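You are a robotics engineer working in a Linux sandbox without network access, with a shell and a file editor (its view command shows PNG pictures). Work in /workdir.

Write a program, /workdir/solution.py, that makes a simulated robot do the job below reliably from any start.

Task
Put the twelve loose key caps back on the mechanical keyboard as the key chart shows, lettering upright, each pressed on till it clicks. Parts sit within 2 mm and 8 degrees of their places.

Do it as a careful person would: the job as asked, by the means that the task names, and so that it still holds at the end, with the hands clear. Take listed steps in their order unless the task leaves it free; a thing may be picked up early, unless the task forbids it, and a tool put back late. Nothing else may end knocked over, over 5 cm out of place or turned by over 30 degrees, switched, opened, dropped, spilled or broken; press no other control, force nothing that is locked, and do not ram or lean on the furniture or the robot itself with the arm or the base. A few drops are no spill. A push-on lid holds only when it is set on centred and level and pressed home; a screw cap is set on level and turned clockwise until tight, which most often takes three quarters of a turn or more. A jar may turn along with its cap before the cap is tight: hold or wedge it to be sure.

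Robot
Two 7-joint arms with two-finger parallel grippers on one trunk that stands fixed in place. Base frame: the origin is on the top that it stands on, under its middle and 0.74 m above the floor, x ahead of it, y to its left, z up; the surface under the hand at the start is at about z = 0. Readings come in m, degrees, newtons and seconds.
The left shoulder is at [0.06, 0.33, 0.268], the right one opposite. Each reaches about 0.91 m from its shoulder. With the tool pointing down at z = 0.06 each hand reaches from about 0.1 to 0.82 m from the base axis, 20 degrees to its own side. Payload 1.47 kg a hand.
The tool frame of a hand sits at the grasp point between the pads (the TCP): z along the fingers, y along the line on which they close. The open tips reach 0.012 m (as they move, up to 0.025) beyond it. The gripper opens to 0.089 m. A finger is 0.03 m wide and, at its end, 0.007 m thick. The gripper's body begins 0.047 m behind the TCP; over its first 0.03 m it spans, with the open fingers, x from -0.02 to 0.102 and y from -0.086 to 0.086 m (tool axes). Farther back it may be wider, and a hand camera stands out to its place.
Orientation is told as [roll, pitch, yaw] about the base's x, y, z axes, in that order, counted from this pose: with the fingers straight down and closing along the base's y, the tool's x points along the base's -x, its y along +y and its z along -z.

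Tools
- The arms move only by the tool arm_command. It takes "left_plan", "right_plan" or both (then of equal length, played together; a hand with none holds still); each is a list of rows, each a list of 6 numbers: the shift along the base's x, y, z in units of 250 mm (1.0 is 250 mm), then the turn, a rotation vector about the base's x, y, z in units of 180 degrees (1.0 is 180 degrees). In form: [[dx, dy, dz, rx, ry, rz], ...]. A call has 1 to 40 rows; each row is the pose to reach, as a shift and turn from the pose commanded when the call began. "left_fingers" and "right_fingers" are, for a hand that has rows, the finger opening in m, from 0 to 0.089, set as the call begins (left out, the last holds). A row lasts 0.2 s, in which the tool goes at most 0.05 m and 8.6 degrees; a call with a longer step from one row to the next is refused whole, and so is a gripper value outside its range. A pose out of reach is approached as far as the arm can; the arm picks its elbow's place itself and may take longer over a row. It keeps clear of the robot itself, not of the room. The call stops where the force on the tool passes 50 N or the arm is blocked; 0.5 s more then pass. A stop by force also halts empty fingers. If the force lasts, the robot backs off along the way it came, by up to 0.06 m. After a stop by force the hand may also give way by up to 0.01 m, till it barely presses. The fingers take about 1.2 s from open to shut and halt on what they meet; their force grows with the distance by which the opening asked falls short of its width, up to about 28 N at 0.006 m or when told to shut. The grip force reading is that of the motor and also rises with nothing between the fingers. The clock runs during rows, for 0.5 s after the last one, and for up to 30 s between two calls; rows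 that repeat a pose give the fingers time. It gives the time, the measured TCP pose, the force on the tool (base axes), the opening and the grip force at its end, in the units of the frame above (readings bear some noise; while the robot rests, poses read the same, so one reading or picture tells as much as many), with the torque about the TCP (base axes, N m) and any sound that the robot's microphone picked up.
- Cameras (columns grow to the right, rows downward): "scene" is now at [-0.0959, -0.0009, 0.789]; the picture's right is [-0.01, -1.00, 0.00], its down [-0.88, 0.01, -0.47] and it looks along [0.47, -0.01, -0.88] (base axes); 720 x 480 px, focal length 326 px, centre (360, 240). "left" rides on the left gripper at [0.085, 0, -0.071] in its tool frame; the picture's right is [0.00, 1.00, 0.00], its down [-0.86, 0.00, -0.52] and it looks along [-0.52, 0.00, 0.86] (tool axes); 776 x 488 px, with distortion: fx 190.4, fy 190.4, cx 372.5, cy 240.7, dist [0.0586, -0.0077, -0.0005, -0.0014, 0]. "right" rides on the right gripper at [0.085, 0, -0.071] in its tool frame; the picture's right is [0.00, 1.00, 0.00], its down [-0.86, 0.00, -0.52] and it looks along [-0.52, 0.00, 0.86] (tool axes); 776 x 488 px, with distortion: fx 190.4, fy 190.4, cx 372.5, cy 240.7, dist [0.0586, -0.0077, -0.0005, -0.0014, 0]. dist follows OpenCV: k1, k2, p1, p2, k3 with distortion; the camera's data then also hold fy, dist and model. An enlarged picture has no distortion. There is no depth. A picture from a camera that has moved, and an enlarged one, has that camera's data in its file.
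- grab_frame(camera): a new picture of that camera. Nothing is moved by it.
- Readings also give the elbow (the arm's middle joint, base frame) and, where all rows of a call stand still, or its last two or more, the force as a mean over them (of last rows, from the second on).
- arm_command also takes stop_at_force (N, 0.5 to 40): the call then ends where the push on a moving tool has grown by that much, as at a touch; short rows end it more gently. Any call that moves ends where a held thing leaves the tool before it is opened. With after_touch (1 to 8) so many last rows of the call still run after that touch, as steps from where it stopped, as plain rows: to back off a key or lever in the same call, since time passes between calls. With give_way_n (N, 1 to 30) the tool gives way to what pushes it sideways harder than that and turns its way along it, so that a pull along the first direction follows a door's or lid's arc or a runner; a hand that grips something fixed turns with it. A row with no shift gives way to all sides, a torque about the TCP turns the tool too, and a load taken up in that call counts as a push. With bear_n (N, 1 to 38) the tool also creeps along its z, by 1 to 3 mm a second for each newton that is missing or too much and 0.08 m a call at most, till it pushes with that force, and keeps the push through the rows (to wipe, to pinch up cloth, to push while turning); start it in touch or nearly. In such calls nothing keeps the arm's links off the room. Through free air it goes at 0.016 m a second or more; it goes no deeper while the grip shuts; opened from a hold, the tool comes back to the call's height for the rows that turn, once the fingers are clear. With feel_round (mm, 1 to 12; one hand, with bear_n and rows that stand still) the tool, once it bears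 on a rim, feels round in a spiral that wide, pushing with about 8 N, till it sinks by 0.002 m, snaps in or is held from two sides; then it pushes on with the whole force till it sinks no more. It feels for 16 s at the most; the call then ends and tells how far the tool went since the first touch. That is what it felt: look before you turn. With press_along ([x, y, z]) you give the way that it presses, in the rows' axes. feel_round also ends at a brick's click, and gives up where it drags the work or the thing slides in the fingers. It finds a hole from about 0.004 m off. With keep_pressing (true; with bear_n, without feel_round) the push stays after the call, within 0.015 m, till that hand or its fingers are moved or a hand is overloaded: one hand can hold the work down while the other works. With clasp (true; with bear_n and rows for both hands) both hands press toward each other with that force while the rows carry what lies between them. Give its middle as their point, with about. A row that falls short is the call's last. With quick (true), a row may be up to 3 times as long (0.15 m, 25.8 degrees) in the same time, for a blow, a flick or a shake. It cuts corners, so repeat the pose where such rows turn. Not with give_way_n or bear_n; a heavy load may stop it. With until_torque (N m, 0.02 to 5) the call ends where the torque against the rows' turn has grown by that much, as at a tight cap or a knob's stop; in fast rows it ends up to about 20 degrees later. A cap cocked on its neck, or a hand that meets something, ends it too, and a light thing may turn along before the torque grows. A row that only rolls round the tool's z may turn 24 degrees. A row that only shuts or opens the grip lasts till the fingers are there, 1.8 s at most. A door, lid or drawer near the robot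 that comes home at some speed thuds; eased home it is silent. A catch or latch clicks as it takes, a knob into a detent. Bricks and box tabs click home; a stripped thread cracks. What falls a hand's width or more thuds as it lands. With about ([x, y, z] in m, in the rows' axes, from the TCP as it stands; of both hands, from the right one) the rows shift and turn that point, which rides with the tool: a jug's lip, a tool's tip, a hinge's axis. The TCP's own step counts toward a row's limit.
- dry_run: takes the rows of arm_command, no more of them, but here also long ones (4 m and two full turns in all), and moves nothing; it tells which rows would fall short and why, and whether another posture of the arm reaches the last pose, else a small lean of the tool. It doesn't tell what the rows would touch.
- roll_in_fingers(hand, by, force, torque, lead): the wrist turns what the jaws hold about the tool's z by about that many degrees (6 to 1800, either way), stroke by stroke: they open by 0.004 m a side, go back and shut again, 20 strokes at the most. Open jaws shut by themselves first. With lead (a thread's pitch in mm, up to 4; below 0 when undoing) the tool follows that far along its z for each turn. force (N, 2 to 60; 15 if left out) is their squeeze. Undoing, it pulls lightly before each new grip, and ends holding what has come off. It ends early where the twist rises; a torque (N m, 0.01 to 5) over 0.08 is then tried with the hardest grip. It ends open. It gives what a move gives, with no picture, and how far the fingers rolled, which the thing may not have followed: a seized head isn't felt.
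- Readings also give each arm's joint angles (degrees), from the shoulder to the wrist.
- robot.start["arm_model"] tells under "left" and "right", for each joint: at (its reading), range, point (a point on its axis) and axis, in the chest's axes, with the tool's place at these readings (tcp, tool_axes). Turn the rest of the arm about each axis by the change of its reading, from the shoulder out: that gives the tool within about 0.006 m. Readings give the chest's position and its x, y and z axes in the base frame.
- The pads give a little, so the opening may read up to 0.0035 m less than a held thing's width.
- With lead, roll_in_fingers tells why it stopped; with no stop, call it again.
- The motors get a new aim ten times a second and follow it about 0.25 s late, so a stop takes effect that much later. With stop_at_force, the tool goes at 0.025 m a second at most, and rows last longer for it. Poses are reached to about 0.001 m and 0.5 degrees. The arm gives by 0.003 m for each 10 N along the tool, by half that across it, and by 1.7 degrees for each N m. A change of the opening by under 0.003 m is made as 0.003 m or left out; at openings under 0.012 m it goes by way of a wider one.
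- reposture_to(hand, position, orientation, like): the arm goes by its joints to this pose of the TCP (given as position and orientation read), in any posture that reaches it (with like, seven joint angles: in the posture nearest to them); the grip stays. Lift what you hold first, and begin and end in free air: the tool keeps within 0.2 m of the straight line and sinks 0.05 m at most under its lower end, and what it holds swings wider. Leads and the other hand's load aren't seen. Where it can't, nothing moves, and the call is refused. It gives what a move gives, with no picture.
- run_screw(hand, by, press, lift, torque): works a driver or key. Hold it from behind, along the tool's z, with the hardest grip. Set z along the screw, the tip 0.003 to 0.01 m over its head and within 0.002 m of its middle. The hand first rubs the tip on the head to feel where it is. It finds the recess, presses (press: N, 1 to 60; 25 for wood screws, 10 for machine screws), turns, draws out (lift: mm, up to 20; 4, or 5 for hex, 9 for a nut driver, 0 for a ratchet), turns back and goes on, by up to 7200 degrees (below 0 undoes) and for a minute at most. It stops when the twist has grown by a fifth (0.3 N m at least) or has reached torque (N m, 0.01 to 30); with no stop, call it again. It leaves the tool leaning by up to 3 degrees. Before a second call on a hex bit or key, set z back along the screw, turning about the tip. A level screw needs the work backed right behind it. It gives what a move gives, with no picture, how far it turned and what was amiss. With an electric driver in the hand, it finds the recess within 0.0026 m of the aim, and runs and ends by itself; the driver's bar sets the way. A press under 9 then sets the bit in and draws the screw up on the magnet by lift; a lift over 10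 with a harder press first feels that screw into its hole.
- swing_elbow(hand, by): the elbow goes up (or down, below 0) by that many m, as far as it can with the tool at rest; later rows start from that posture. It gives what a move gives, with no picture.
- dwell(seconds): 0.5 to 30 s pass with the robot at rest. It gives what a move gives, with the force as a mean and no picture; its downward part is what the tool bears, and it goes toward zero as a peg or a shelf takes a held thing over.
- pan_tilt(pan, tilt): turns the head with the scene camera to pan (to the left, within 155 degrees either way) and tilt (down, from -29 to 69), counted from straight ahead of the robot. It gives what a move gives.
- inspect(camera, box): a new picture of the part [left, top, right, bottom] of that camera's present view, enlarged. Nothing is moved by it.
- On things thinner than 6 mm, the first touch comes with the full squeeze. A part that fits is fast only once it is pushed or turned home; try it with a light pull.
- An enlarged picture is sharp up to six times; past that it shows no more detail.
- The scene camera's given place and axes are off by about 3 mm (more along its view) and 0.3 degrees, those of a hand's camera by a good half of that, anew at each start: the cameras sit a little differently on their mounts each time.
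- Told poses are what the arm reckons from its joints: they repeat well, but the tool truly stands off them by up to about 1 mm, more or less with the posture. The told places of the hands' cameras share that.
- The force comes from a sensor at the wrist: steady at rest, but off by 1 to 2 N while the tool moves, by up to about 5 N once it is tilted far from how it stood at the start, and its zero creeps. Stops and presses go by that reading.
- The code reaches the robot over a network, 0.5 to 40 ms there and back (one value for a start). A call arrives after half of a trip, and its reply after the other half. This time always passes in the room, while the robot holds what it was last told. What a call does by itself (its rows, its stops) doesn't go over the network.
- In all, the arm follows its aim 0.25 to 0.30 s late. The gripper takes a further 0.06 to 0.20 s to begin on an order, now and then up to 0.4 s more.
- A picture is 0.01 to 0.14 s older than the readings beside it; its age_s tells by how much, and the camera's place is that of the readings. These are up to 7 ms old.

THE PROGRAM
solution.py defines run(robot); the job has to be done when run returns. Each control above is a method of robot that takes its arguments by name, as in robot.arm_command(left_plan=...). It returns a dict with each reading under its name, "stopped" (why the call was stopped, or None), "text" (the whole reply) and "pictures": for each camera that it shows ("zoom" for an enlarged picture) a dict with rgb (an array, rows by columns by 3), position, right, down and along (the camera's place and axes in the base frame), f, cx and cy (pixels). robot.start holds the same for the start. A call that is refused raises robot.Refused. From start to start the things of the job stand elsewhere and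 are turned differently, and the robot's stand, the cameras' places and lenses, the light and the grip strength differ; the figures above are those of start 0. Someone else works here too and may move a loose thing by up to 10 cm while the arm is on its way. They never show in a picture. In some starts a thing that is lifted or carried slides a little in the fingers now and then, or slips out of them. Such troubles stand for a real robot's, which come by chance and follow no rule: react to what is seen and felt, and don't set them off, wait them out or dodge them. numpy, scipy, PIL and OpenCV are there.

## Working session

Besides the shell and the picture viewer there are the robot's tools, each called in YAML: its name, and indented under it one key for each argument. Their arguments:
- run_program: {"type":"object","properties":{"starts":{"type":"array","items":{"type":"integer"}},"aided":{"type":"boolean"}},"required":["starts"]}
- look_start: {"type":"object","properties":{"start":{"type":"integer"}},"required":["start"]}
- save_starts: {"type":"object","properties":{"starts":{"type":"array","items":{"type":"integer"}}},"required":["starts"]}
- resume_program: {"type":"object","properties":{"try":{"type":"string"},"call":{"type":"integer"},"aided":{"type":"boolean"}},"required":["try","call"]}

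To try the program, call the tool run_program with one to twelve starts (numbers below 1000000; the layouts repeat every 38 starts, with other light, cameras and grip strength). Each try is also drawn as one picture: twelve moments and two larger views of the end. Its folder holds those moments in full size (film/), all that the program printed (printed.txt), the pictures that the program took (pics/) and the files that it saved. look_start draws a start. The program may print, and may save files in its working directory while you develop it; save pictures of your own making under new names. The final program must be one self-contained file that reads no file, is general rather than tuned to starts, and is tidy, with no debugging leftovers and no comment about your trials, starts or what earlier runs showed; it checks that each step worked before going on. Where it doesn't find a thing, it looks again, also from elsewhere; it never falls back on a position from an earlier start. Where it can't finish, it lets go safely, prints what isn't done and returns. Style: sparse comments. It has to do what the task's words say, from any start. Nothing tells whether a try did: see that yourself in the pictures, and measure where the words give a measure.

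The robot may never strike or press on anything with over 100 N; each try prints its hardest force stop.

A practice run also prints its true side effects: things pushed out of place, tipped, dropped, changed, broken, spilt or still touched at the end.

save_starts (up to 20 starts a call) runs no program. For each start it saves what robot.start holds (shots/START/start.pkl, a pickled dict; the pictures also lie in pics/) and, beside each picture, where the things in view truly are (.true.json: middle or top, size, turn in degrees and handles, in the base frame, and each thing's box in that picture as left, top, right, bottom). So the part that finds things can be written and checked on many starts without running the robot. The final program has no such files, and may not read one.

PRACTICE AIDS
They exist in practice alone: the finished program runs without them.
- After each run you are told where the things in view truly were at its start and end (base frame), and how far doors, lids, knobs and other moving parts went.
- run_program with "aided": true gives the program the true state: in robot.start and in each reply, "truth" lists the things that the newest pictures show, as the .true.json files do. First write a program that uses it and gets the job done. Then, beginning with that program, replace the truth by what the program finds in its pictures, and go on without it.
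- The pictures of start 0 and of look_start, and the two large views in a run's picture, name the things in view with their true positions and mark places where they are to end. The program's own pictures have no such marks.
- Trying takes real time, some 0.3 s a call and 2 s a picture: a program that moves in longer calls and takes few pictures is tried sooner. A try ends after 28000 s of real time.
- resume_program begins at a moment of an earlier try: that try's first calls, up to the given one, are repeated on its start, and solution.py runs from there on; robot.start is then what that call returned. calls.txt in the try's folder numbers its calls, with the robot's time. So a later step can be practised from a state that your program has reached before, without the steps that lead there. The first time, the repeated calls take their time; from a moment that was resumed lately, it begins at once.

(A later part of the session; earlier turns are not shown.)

View /tmp/a.png

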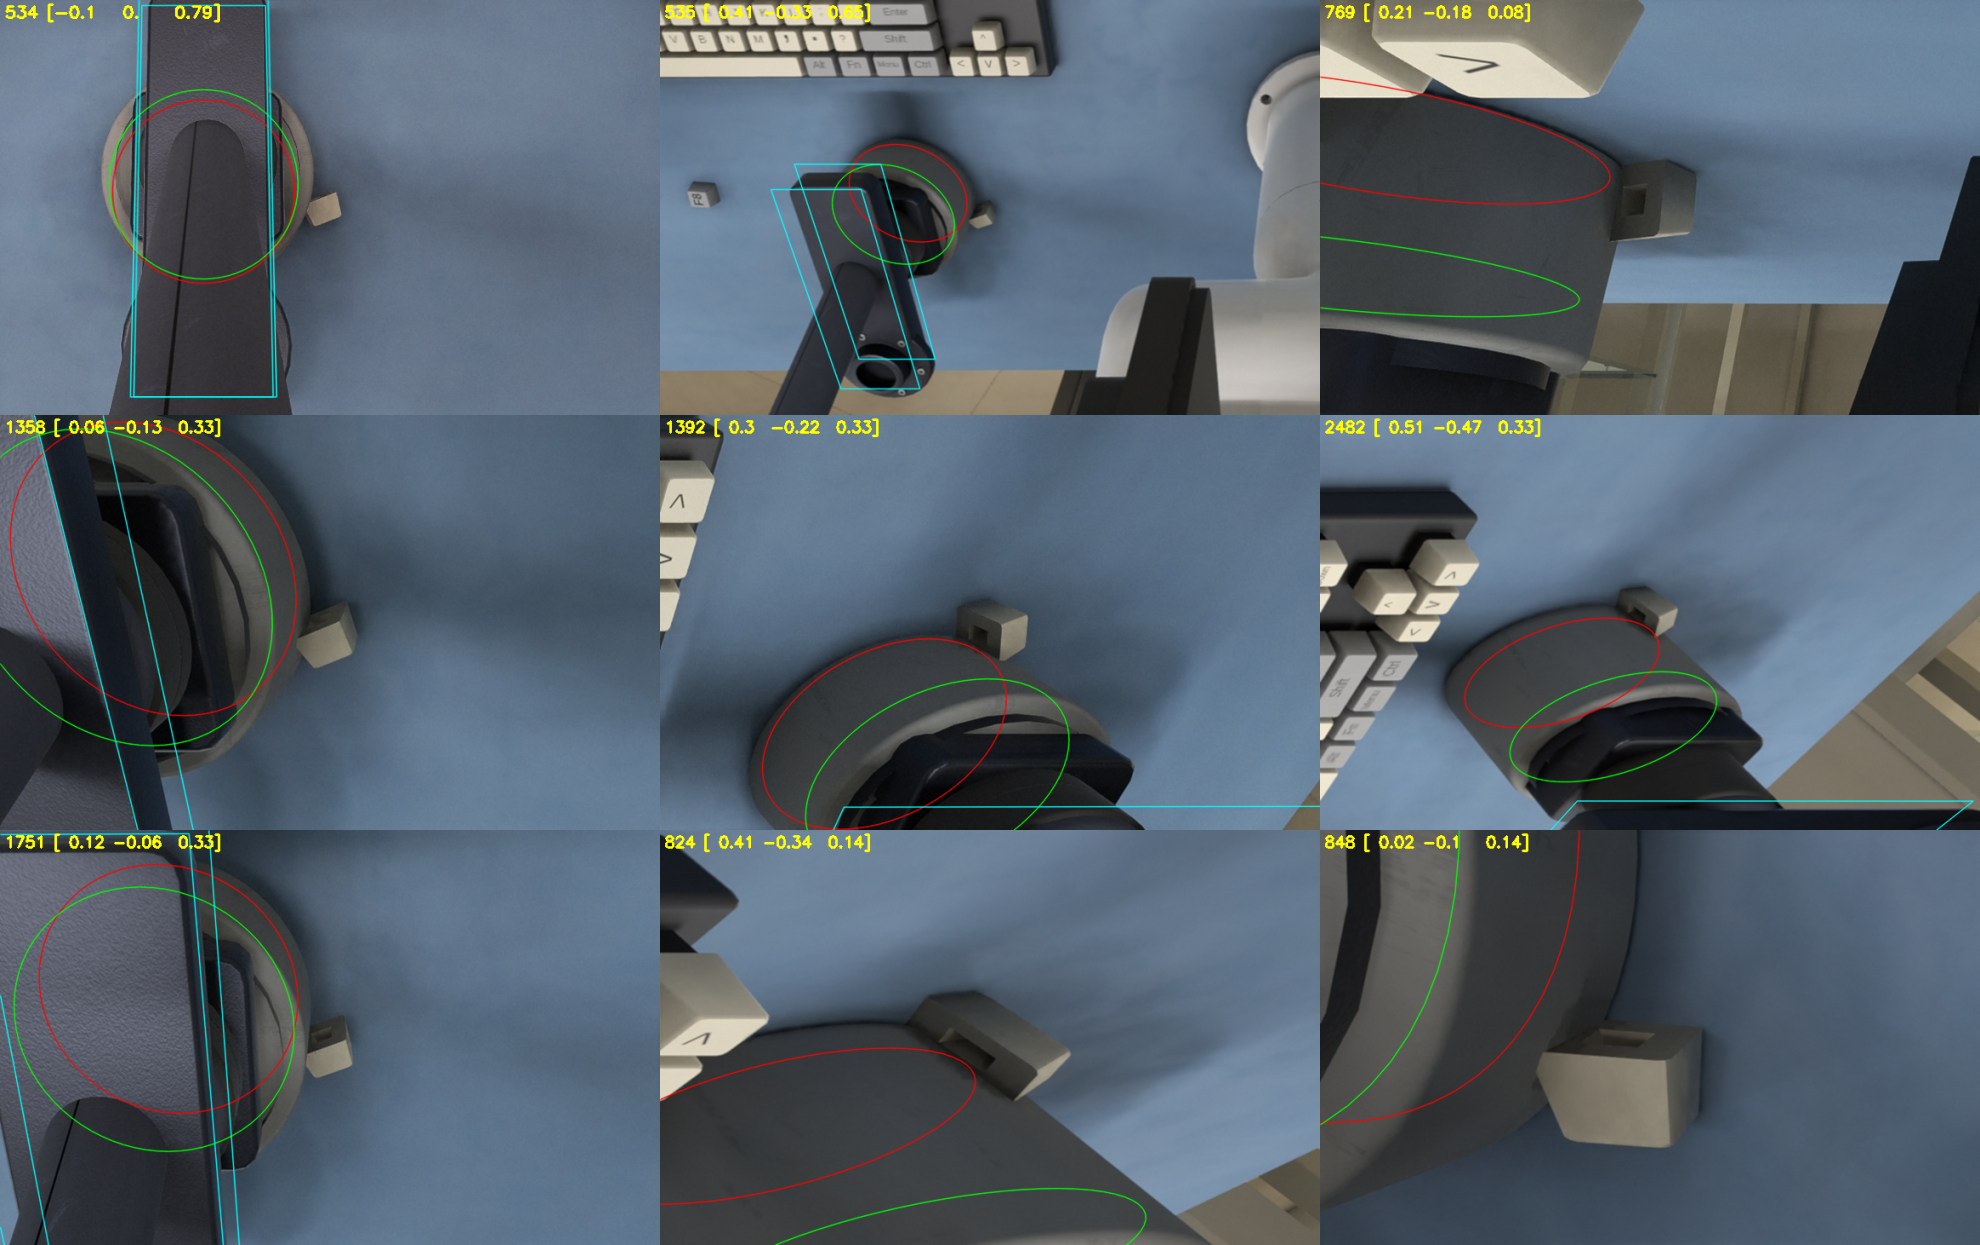

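```bash
cd /workdir && ls && wc -l src/*.py && cat build.sh && ls runs | tail -30
```

```text
build.sh
dev
pics
runs
shots
solution.py
src
start0
  113 src/p1_geom.py
  381 src/p2_arm.py
  170 src/p3_rig.py
  142 src/p4_legend.py
  156 src/p5_survey.py
   85 src/p6_close.py
  133 src/p7_lost.py
  139 src/p8_plan.py
  653 src/p9_job.py
 1972 total
python3 /workdir/dev/build.py "$@"
054_start173
054_start174
054_start175
055_start168
056_start168
057_start176
057_start177
057_start178
057_start179
057_start180
057_start181
057_start182
057_start183
057_start184
057_start185
057_start186
057_start187
058_start188
058_start189
058_start190
058_start191
058_start192
058_start195
058_start197
058_start198
058_start199
058_start200
058_start202
058_start206
059_start202
```

```bash
cd /workdir && cat src/p1_geom.py src/p2_arm.py
```

```text
"""Puts the twelve loose F-row key caps back on the keyboard."""
import functools
import itertools
from dataclasses import dataclass

import cv2
import numpy as np
from scipy import ndimage
from scipy.optimize import least_squares
from scipy.spatial.transform import Rotation

HANDS = ("left", "right")
OTHER = {"left": "right", "right": "left"}
UP = np.array([0.0, 0.0, 1.0])
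TOOL_DOWN = np.diag([-1.0, 1.0, -1.0])
TIP = 0.025  # fingertips beyond the TCP at a cap's width
PAD = 0.03

# Cap axes: x along the lettering, y toward its top, z up, origin in the middle of the rim.
NUMBERS = range(1, 13)
PRINT_KEY = 13  # stands close enough to F12 to count as its neighbour
CAP_WIDTH, TOP_WIDTH, CAP_HEIGHT = 0.0181, 0.0136, 0.0116
UPRIGHT, ON_SIDE, INVERTED = 0, 101, 180  # the tilts at which a cap rests
GRIP_HEIGHT = 0.0055  # fingertips above the rim

# Keyboard axes: x along the rows, y toward the F row, origin under its middle.
PITCH = 0.01905
CASE = np.array([0.362, 0.144, 0.019])
KEY_TOP, STEM_TOP, SLIDER_Z, SEAT_Z = 0.036, 0.029, 0.025, 0.0242
ROW_Y = 0.0541
SLOT_X = (np.array([2.5, 3.5, 4.5, 5.5, 7, 8, 9, 10, 11.5, 12.5, 13.5, 14.5]) - 9.125) * PITCH
CHART = np.array([0.42, 0.143, 0.179])
CHART_LEAN = 0.035  # how far its top edge stands behind the middle of its foot


class Trouble(Exception):
    """A step did not work out."""


class Slip(Trouble):
    """The held cap left the fingers."""


def turn(axis, degrees):
    return Rotation.from_euler(axis, degrees, degrees=True).as_matrix()


def rotvec(R):
    return Rotation.from_matrix(R).as_rotvec(degrees=True)


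def angle(R):
    return np.degrees(np.arccos(np.clip((np.trace(R, axis1=-2, axis2=-1) - 1) / 2, -1, 1)))


def wrap(degrees):
    return (degrees + 180) % 360 - 180


def group(number):
    """Which block of the F row a key belongs to."""
    return min((number - 1) // 4, 2)


def norm(v):
    return np.linalg.norm(v, axis=-1)


@dataclass(eq=False)
class Pose:
    p: np.ndarray
    R: np.ndarray

    @staticmethod
    def flat(x, y, yaw, z=0.0):
        return Pose(np.array([x, y, z], float), turn("z", yaw))

    def __mul__(self, other):
        return Pose(self.p + self.R @ other.p, self.R @ other.R)

    def inverse(self):
        return Pose(-self.R.T @ self.p, self.R.T)

    def world(self, points):
        return np.asarray(points) @ self.R.T + self.p

    def local(self, points):
        return (np.asarray(points) - self.p) @ self.R

    def shifted(self, by):
        return Pose(self.p + by, self.R)

    def near(self, other, distance, degrees):
        return norm(self.p - other.p) < distance and angle(self.R @ other.R.T) < degrees

    @property
    def yaw(self):
        return np.degrees(np.arctan2(self.R[1, 0], self.R[0, 0]))


def box_distance(points, low, high):
    d = np.maximum(np.asarray(low) - points, points - np.asarray(high))
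    return norm(np.maximum(d, 0)) + np.minimum(d.max(-1), 0)


def capsule_distance(points, a, b, radius):
    """Distances (..., points, capsules) from points to the capsules' skins."""
    d = b - a
    length2 = np.maximum((d * d).sum(-1), 1e-9)[..., None, :]
    along = points @ np.swapaxes(d, -1, -2) - (a * d).sum(-1)[..., None, :]
    t = np.clip(along / length2, 0, 1)
    far2 = (points ** 2).sum(-1)[..., None] - 2 * points @ np.swapaxes(a, -1, -2) + (a * a).sum(-1)[..., None, :]
    return np.sqrt(np.maximum(far2 + t * (t * length2 - 2 * along), 0)) - radius


# ---------------------------------------------------------------- the robot's body

# Capsules (link, end, end, radius) from the shoulder, with the right arm stretched upward; the left mirrors it.
ARM_SHAPE = [
    (0, (0, 0, -0.25), (0, 0, -0.06), 0.047),
    (0, (0, 0, -0.285), (0, 0, -0.285), 0.068),
    (0, (-0.085, -0.015, -0.243), (-0.085, 0.015, -0.243), 0.014),
    (0, (-0.06, -0.015, -0.243), (-0.06, 0.015, -0.243), 0.016),
    (1, (0, -0.012, 0), (0, 0.03, 0), 0.05),
    (2, (0, 0.092, -0.008), (0, 0.092, 0.115), 0.042),
    (2, (0, 0.06, 0.115), (0, 0, 0.115), 0.046),
    (2, (0, 0, 0.115), (0, 0, 0.19), 0.044),
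    (3, (0, 0, 0.19), (0.03, 0.03, 0.285), 0.042),
    (3, (0.0525, 0.025, 0.293), (0.0525, -0.04, 0.293), 0.046),
    (4, (0.0525, -0.082, 0.293), (-0.025, -0.082, 0.355), 0.038),
    (4, (-0.025, -0.06, 0.355), (-0.025, 0, 0.355), 0.042),
    (4, (-0.025, 0, 0.355), (-0.025, 0, 0.48), 0.042),
    (5, (-0.025, 0, 0.48), (-0.025, -0.01, 0.52), 0.04),
    (5, (-0.025, -0.035, 0.53), (-0.025, -0.052, 0.635), 0.031),
    (6, (-0.025, 0.008, 0.635), (-0.102, 0.008, 0.635), 0.043),
    (6, (-0.04, 0, 0.65), (-0.101, 0, 0.69), 0.036),
    (6, (-0.101, 0, 0.64), (-0.101, 0, 0.715), 0.038),
]
MAST_SHAPE = [
    ((0, 0, 0), (0, 0, 0.01), 0.055),
    ((0, 0, 0.04), (0, 0, 0.07), 0.04),
    ((-0.08, -0.013, 0.098), (0.06, -0.013, 0.098), 0.016),
    ((-0.08, 0.013, 0.098), (0.06, 0.013, 0.098), 0.016),
    ((-0.005, 0, 0.11), (-0.135, 0, 0.76), 0.022),
]
HEAD_SHAPE = [((-0.13, -0.04, 0.81), (-0.13, 0.04, 0.81), 0.07)]
# The arm's controller keeps the hands at least this far from the mast and from the arms' feet.
KEEP_OUT = [((0, 0, 0.035), (0, 0, 0.045), 0.052)] + [
    zone for y in (-0.33, 0.33)
    for zone in (((0.033, y, 0.068), (0.077, y, 0.063), 0.069), ((0.07, y, 0.1), (0.07, y, 0.21), 0.056))]
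EFFORT = np.array([1.2, 1.2, 1, 1, 0.8, 0.8, 0.35])  # cost of a degree in each joint


def gripper_shape(width):
    """Capsules (end, end, radius) in the tool's axes."""
    half = width / 2
    tip = TIP - 0.055 + np.sqrt(0.055 ** 2 - (half - 0.009) ** 2)
    shape = [
        ((0.005, -0.028, -0.07), (0.005, 0.028, -0.07), 0.025),
        ((0.002, -0.022, -0.098), (0.002, 0.022, -0.098), 0.03),
        ((0, -0.012, -0.127), (0, 0.012, -0.127), 0.036),
        ((-0.011, -0.04, -0.055), (-0.011, 0.04, -0.055), 0.01),
        ((0.021, -0.04, -0.055), (0.021, 0.04, -0.055), 0.01),
        ((0, -0.045, -0.165), (0, -0.045, -0.165), 0.012),
        ((0.092, 0, -0.082), (0.092, 0, -0.082), 0.022),
        ((0.04, 0, -0.12), (0.075, 0, -0.098), 0.009),
    ]
    for s in (-1, 1):
        knuckle = (0, s * (0.05 + 0.33 * width), -0.045)
        for x, y, z, r in ((0.0125, 0.0035, 0.0035, 0.0035), (0.01, 0.007, 0.018, 0.007),
                           (0.01, 0.007, 0.031, 0.007), (0.008, 0.009, 0.046, 0.01)):
            shape.append(((-x, s * (half + y), tip - z), (x, s * (half + y), tip - z), r))
        shape += [((0, s * (half + 0.02), tip - 0.052), knuckle, 0.007),
                  (knuckle, (0, s * 0.05, -0.066), 0.007),
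                  ((-0.045, s * 0.007, -0.091), (-0.045, s * 0.007, -0.107), 0.014)]
    return shape


def stack(shape):
    return [np.array(column, float) for column in zip(*shape)]


def balls_along(a, b, radius):
    """Fills capsules with balls; gives their middles and the capsule of each."""
    counts = np.ceil(norm(b - a) / np.maximum(radius, 0.009)).astype(int) + 1
    return (np.concatenate([np.linspace(*ends) for ends in zip(a, b, counts)]),
            np.repeat(np.arange(len(a)), counts))


class Arm:
    """Kinematics and shape of one arm; joint angles are in degrees, one row per posture."""

    def __init__(self, model, chest):
        points, axes = np.array(model["point"], float), np.array(model["axis"], float)
        axes /= norm(axes)[:, None]
        tool = Pose(np.array(model["tcp"], float), np.array(model["tool_axes"], float).T)
        for j, at in enumerate(model["at"]):
            R = Rotation.from_rotvec(-at * axes[j], degrees=True).as_matrix()
            back = Pose(points[j] - R @ points[j], R)
            points[j + 1:], axes[j + 1:], tool = back.world(points[j + 1:]), axes[j + 1:] @ R.T, back * tool
        self.points, self.axes = points + chest, axes
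        self.tool0 = Pose(tool.p + chest, Rotation.from_matrix(tool.R).as_matrix())
        self.shoulder = self.points[0]
        self.skew = np.array([np.cross(np.eye(3), axis) for axis in axes])
        self.sign = np.where(axes[:, 2] < -0.5, -1.0, 1.0)
        self.low, self.high = np.array(model["range"], float).T
        self.shapes = {}

    def links(self, q):
        q = np.radians(np.atleast_2d(q))[:, :, None, None]
        steps = np.eye(3) + np.sin(q) * self.skew + (1 - np.cos(q)) * (self.skew @ self.skew)
        R, t = np.empty((len(q), 8, 3, 3)), np.zeros((len(q), 8, 3))
        R[:, 0] = np.eye(3)
        for j in range(7):
            R[:, j + 1] = R[:, j] @ steps[:, j]
            t[:, j + 1] = t[:, j] + (R[:, j] - R[:, j + 1]) @ self.points[j]
        return R, t

    def tools(self, q):
        R, t = self.links(q)
        return R[:, 7] @ self.tool0.p + t[:, 7], R[:, 7] @ self.tool0.R

    def tool(self, q):
        p, R = self.tools(q)
        return Pose(p[0], R[0])

    def solve(self, p, R, q, steps=16, limited=True):
        """Damped least squares from the postures q; gives the results and which of them are there."""
        q = np.array(np.atleast_2d(q), float)
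        leeway = np.where(limited, -2, [180, -2] * 3 + [180])
        low, high = self.low - leeway, self.high + leeway
        for _ in range(steps):
            turns, t = self.links(q)
            at, axes_now = turns[:, 7] @ self.tool0.p + t[:, 7], turns[:, 7] @ self.tool0.R
            error = np.hstack([p - at, 0.15 * np.cross(axes_now, R, axis=-2).sum(-1)])
            axes = (turns[:, :7] @ self.axes[..., None])[..., 0]
            pivots = (turns[:, :7] @ self.points[..., None])[..., 0] + t[:, :7]
            J = np.concatenate([np.cross(axes, at[:, None] - pivots), 0.3 * axes], 2)
            J[(q <= low) | (q >= high)] *= 0.05
            step = np.degrees(J @ np.linalg.solve(J.swapaxes(1, 2) @ J + 1e-4 * np.eye(6), error[..., None]))[..., 0]
            step *= 25 / np.maximum(np.abs(step).max(1, keepdims=True), 25)
            q = np.clip(q + step, low, high)
        return q, (norm(error) < 5e-4) & (angle(axes_now.swapaxes(1, 2) @ R) < 1)

    def postures(self, poses, swivels, wrists):
        """Postures for these tool poses, with the index of the pose that each reaches."""
        index, swivel, wrist = np.array(list(itertools.product(range(len(poses)), swivels, wrists))).T
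        p, R = np.array([x.p for x in poses])[index], np.array([x.R for x in poses])[index]
        reach = p - 0.25 * R[:, :, 2] - self.shoulder
        radius = norm(reach[:, :2])
        q = np.zeros((len(p), 7))
        q[:, 0] = wrap(np.degrees(np.arctan2(reach[:, 1], reach[:, 0])) - swivel)
        q[:, 1] = np.interp(radius, [0.2, 0.5, 0.75], [-25, 20, 60])
        q[:, 2] = swivel
        q[:, 3] = np.interp(radius, [0.2, 0.5, 0.75], [175, 120, 50])
        rest = self.links(q * self.sign)[0][:, 4].swapaxes(1, 2) @ R @ self.tool0.R.T
        q[:, 4] = np.degrees(np.arctan2(wrist * rest[:, 1, 2], wrist * rest[:, 0, 2]))
        q[:, 5] = wrist * np.degrees(np.arccos(np.clip(rest[:, 2, 2], -1, 1)))
        q[:, 6] = np.degrees(np.arctan2(wrist * rest[:, 2, 1], -wrist * rest[:, 2, 0]))
        q = self.solve(p, R, q * self.sign, 6, limited=False)[0]
        q[:, ::2] = wrap(q[:, ::2])
        q, there = self.solve(p, R, np.clip(q, self.low + 3, self.high - 3), 10)
        return q[there], index[there]

    def legs(self, start, goal):
        """Splits a joint move until the tool keeps near a straight line in each part."""
        path = self.tools(np.linspace(start, goal, 11))[0]
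        sag = min(path[0, 2], path[-1, 2]) - path[:, 2].min()
        if norm(path - np.linspace(path[0], path[-1], 11)).max() < 0.12 and sag < 0.03:
            return [goal]
        return self.legs(start, (start + goal) / 2) + self.legs((start + goal) / 2, goal)

    def shape(self, width):
        key = round(width, 3)
        if key not in self.shapes:
            link, a, b, radius = stack(ARM_SHAPE)
            hand_a, hand_b, hand_radius = stack(gripper_shape(key))
            link = np.r_[link, [7] * len(hand_a)].astype(int)
            mirror = [1, self.sign[0], 1]
            a = np.r_[a * mirror + self.shoulder, self.tool0.world(hand_a)]
            b = np.r_[b * mirror + self.shoulder, self.tool0.world(hand_b)]
            radius = np.r_[radius, hand_radius]
            self.shapes[key] = link, a, b, radius, *balls_along(a, b, radius)
        return self.shapes[key]

    @staticmethod
    def carry(frames, link, points):
        R, t = frames
        return np.concatenate([points[link == j] @ R[:, j].swapaxes(1, 2) + t[:, j, None] for j in range(8)], 1)

    def capsules(self, q, width):
        link, a, b, radius, _, _ = self.shape(width)
        frames = self.links(q)
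        return self.carry(frames, link, a), self.carry(frames, link, b), radius, link

    def balls(self, q, width):
        link, _, _, radius, middles, owner = self.shape(width)
        return self.carry(self.links(q), link[owner], middles), radius[owner], link[owner]


class Room:
    """What stands on and round the desk."""

    CELL = 0.005
    CORNER = np.array([-0.25, -1.15])
    GRID = (230, 460)
    CLUTTER_HEIGHT, FURNITURE_HEIGHT = 0.32, 0.13
    REAR = -0.45

    def __init__(self):
        self.desk = self.keyboard = self.chart = self.clutter = None

    def cells(self):
        i, j = np.indices(self.GRID)
        return np.dstack([i * self.CELL + self.CORNER[0], j * self.CELL + self.CORNER[1], np.zeros(self.GRID)])

    def index(self, points):
        ij = np.rint((points[..., :2] - self.CORNER) / self.CELL).astype(int)
        return np.clip(ij[..., 0], 0, self.GRID[0] - 1), np.clip(ij[..., 1], 0, self.GRID[1] - 1)

    def to_keyboard(self, points):
        local = self.keyboard.local(points)
        half = CASE / 2
        return np.minimum(box_distance(local, [-half[0], -half[1], -1], [half[0], half[1], CASE[2]]),
                          box_distance(local, [-0.174, -0.064, 0], [0.174, 0.064, KEY_TOP]))

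    def to_chart(self, points):
        x, y, z = np.moveaxis(self.chart.local(points), -1, 0)
        half, height = CHART[1] / 2, CHART[2]
        front, back = ((out * height + (z - height) * run) / np.hypot(run, height)
                       for out, run in ((-y, half), (y - CHART_LEAN, half - CHART_LEAN)))
        d = np.stack([np.abs(x) - CHART[0] / 2, np.max([front, back, z - height], 0)], -1)
        return norm(np.maximum(d, 0)) + np.minimum(d.max(-1), 0)

    def to_things(self, points):
        d = np.full(points.shape[:-1], 1.0)
        if self.keyboard is not None:
            d = np.minimum(d, self.to_keyboard(points))
        if self.chart is not None:
            d = np.minimum(d, self.to_chart(points) - 0.003)
        return d

    def to_walls(self, points):
        (_, right), (back, left) = self.desk
        return np.minimum(back - points[..., 0], np.minimum(points[..., 1] - right, left - points[..., 1]))

    def to_surroundings(self, points):
        """Distances from the walls, from the duct on the far one, and from furniture at the desk's near edge."""
        (front, _), (back, _) = self.desk
        x, z = points[..., 0], points[..., 2]
        duct, furniture = np.maximum(back - 0.05 - x, 0.2 - z), np.maximum(x - front, z - self.FURNITURE_HEIGHT)
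        return np.min([self.to_walls(points), duct, furniture, x - self.REAR], 0)

    def on_desk(self, points, margin=0.012):
        inside = (self.to_walls(points) > margin) & (points[..., 0] > self.desk[0, 0] + margin)
        return inside & (self.to_clutter(points) > margin)

    def to_clutter(self, points):
        if self.clutter is None:
            return np.full(points.shape[:-1], 1.0)
        return np.hypot(self.clutter[self.index(points)], np.maximum(points[..., 2] - self.CLUTTER_HEIGHT, 0))


class Space:
    """Clearances of one arm's postures from the room and from the rest of the robot."""

    def __init__(self, arm, room, width, others, caps=(), laden=False, barred=()):
        self.arm, self.room, self.width, self.laden = arm, room, width, laden
        self.caps, self.barred = np.reshape(caps, (-1, 3)), barred
        a, b, radius, link = arm.capsules(np.zeros(7), width)
        self.fixed = [np.r_[own[link == 0], rest] for own, rest in zip((a[0], b[0], radius), others)]

    def from_room(self, middles, radius, link):
        """Room left by the balls; the fingers may come closer to things than the arm may."""
        finger = radius < 0.0075
        spare = np.where(link < 7, 0.015, np.where(finger, 0.0, 0.003))
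        d = np.minimum(self.room.to_things(middles) - spare, self.room.to_surroundings(middles) - 0.005)
        d = np.minimum(d, np.where(link > 2, self.room.to_clutter(middles) - 0.005, 1))
        d = np.minimum(d, middles[..., 2] + np.where(finger, 0.008, -spare))
        low = middles[..., 2] - radius < 0.05
        if len(self.caps) and low.any():
            d[low] = np.minimum(d[low], norm(middles[low][:, None] - self.caps).min(1) - 0.012)
        return (d - radius).min(-1)

    def from_body(self, middles, radius, moving=True):
        d = capsule_distance(middles, *self.fixed).min(2) - np.where(radius < 0.0075, 0.002, 0.01)
        if moving:
            d = np.minimum(d, capsule_distance(middles, *stack(KEEP_OUT)).min(2))
        return (d - radius).min(1)

    def gripper(self, poses):
        """The least clearance of the bare gripper at these poses, while its fingers shut."""
        least = np.full(len(poses), np.inf)
        for width in np.arange(self.width, CAP_WIDTH, -0.018):
            a, b, radius = stack(gripper_shape(width) + [((0, 0, -0.16), (0, 0, -0.24), 0.038)])
            middles, owner = balls_along(a, b, radius)
            middles, radius = np.array([pose.world(middles) for pose in poses]), radius[owner]
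            least = np.min([least, self.from_room(middles, radius, np.full(len(radius), 7)),
                            self.from_body(middles, radius, width == self.width)], 0)
        return least

    def clearances(self, q):
        """Clearances of these postures: from the room, of the gripper from the body, of the arm from the robot."""
        middles, radius, link = self.arm.balls(q, self.width)
        room = self.from_room(middles[:, link > 1], radius[link > 1], link[link > 1])
        if self.laden:
            p, R = self.arm.tools(q)
            room = np.minimum(room, self.from_room((p + TIP * R[:, :, 2])[:, None], np.array([0.011]), np.array([7])))
        wrist, upper = (link == 5) | (link == 6), (link > 1) & (link < 5)
        others = [column[4:] for column in self.fixed]
        arm = np.minimum(self.from_body(middles[:, wrist], radius[wrist]),
                         (capsule_distance(middles[:, upper], *others).min(2) - radius[upper]).min(1) - 0.01)
        a, b, thick, part = self.arm.capsules(q, self.width)
        for moving, met in ((link > 4, (part == 1) | (part == 2)), (link == 7, (part == 3) | (part == 4))):
            d = capsule_distance(middles[:, moving], a[:, met], b[:, met], thick[met]).min(2)
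            arm = np.minimum(arm, (d - radius[moving]).min(1) - 0.012)
        return np.array([room, self.from_body(middles[:, link == 7], radius[link == 7]), arm])

    def route(self, start, goal, margin, trail=()):
        """Postures from start to goal in straight joint moves, this far off the robot; the trail shows a way out."""
        wanted, ends = np.array([[0.02], [margin], [margin]]), np.array([start, goal])
        tight = np.minimum(self.clearances(ends) - 0.002, wanted)
        end_tools = self.arm.tools(ends)[0]

        def clear(q):
            off = norm(self.arm.tools(q)[0][:, None] - end_tools) + 0.001 * np.abs(q[:, None] - ends).max(2)
            needed = np.minimum((tight[:, None] + 0.1 * np.maximum(off - 0.02, 0)).min(2), wanted)
            return (self.clearances(q) >= needed).all(0)

        def advance(a, b):
            """How far the straight move from a to b is clear."""
            line = np.linspace(a, b, int(np.ceil(np.abs(b - a) @ [.4, .4, .25, .25, .1, .1, .1] / 1.2)) + 2)
            for i in range(1, len(line), 12):
                blocked = ~clear(line[i:i + 12])
                if blocked.any():
                    return line[max(i + blocked.argmax() - 2, 0)]
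            return b

        path = self.explore(start, goal, advance, trail)
        return path and shorten(path, lambda a, b: advance(a, b) is b)[1:]

    def explore(self, start, goal, advance, trail):
        """Grows a tree of clear moves from each end till the two meet."""
        rng, trees = np.random.default_rng(), ([[start]], [[goal]])

        def grow(tree, target):
            branch = tree[effort(np.array([branch[-1] for branch in tree]), target).argmin()]
            tip = advance(branch[-1], target)
            if tip is target or effort(tip, branch[-1]) > 2:
                tree.append(branch + [tip])
                return tree[-1]
            return None

        for q in trail:
            grow(trees[0], q)
        target = start
        for count in range(1200):
            first, second = trees[::(-1) ** count]
            if (branch := grow(first, target)) and (other := grow(second, branch[-1])) and other[-1] is branch[-1]:
                return (branch + other[-2::-1])[::(-1) ** count]
            near = second[rng.integers(len(second))][-1], start + rng.random() * (goal - start)
            target = self.wander(near[rng.integers(2)], min(10 + count / 4, 50), rng)
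        return None

    def wander(self, q, scatter, rng):
        """A posture near q, more likely a higher one."""
        if rng.random() < 0.5:
            q = q + rng.normal(0, scatter, 7) - [0, scatter / 2, 0, scatter / 2, 0, 0, 0]
        else:
            tool = self.arm.tool(q)
            away = rng.normal(0, scatter / 500, 3) + (UP - rng.random() * tool.R[:, 2]) * rng.uniform(0, scatter / 100)
            q = self.arm.solve(tool.p + away, tool.R, q, 6)[0][0]
        return np.clip(q, self.arm.low + 4, self.arm.high - 4)


def effort(a, b):
    return norm((a - b) * EFFORT)


def shorten(path, joined):
    """Cuts corners off a path, where that saves more than a stop costs."""
    rng = np.random.default_rng(0)

    def length(points):
        return (effort(np.array(points[1:]), points[:-1]) + 25).sum()

    for _ in range(80 * (len(path) > 2)):
        cuts = np.sort(rng.uniform(-0.5, len(path) - 0.5, 2).clip(0, len(path) - 1))
        cuts = np.where(rng.random(2) < 0.5, np.rint(cuts), cuts)
        a, b = (np.array([np.interp(cut, range(len(path)), joint) for joint in np.transpose(path)]) for cut in cuts)
        shorter = path[:int(np.ceil(cuts[0]))] + [a, b] + path[int(cuts[1]) + 1:]
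        if length(shorter) < length(path) - 1 and joined(a, b):
            path = shorter
    return path
```

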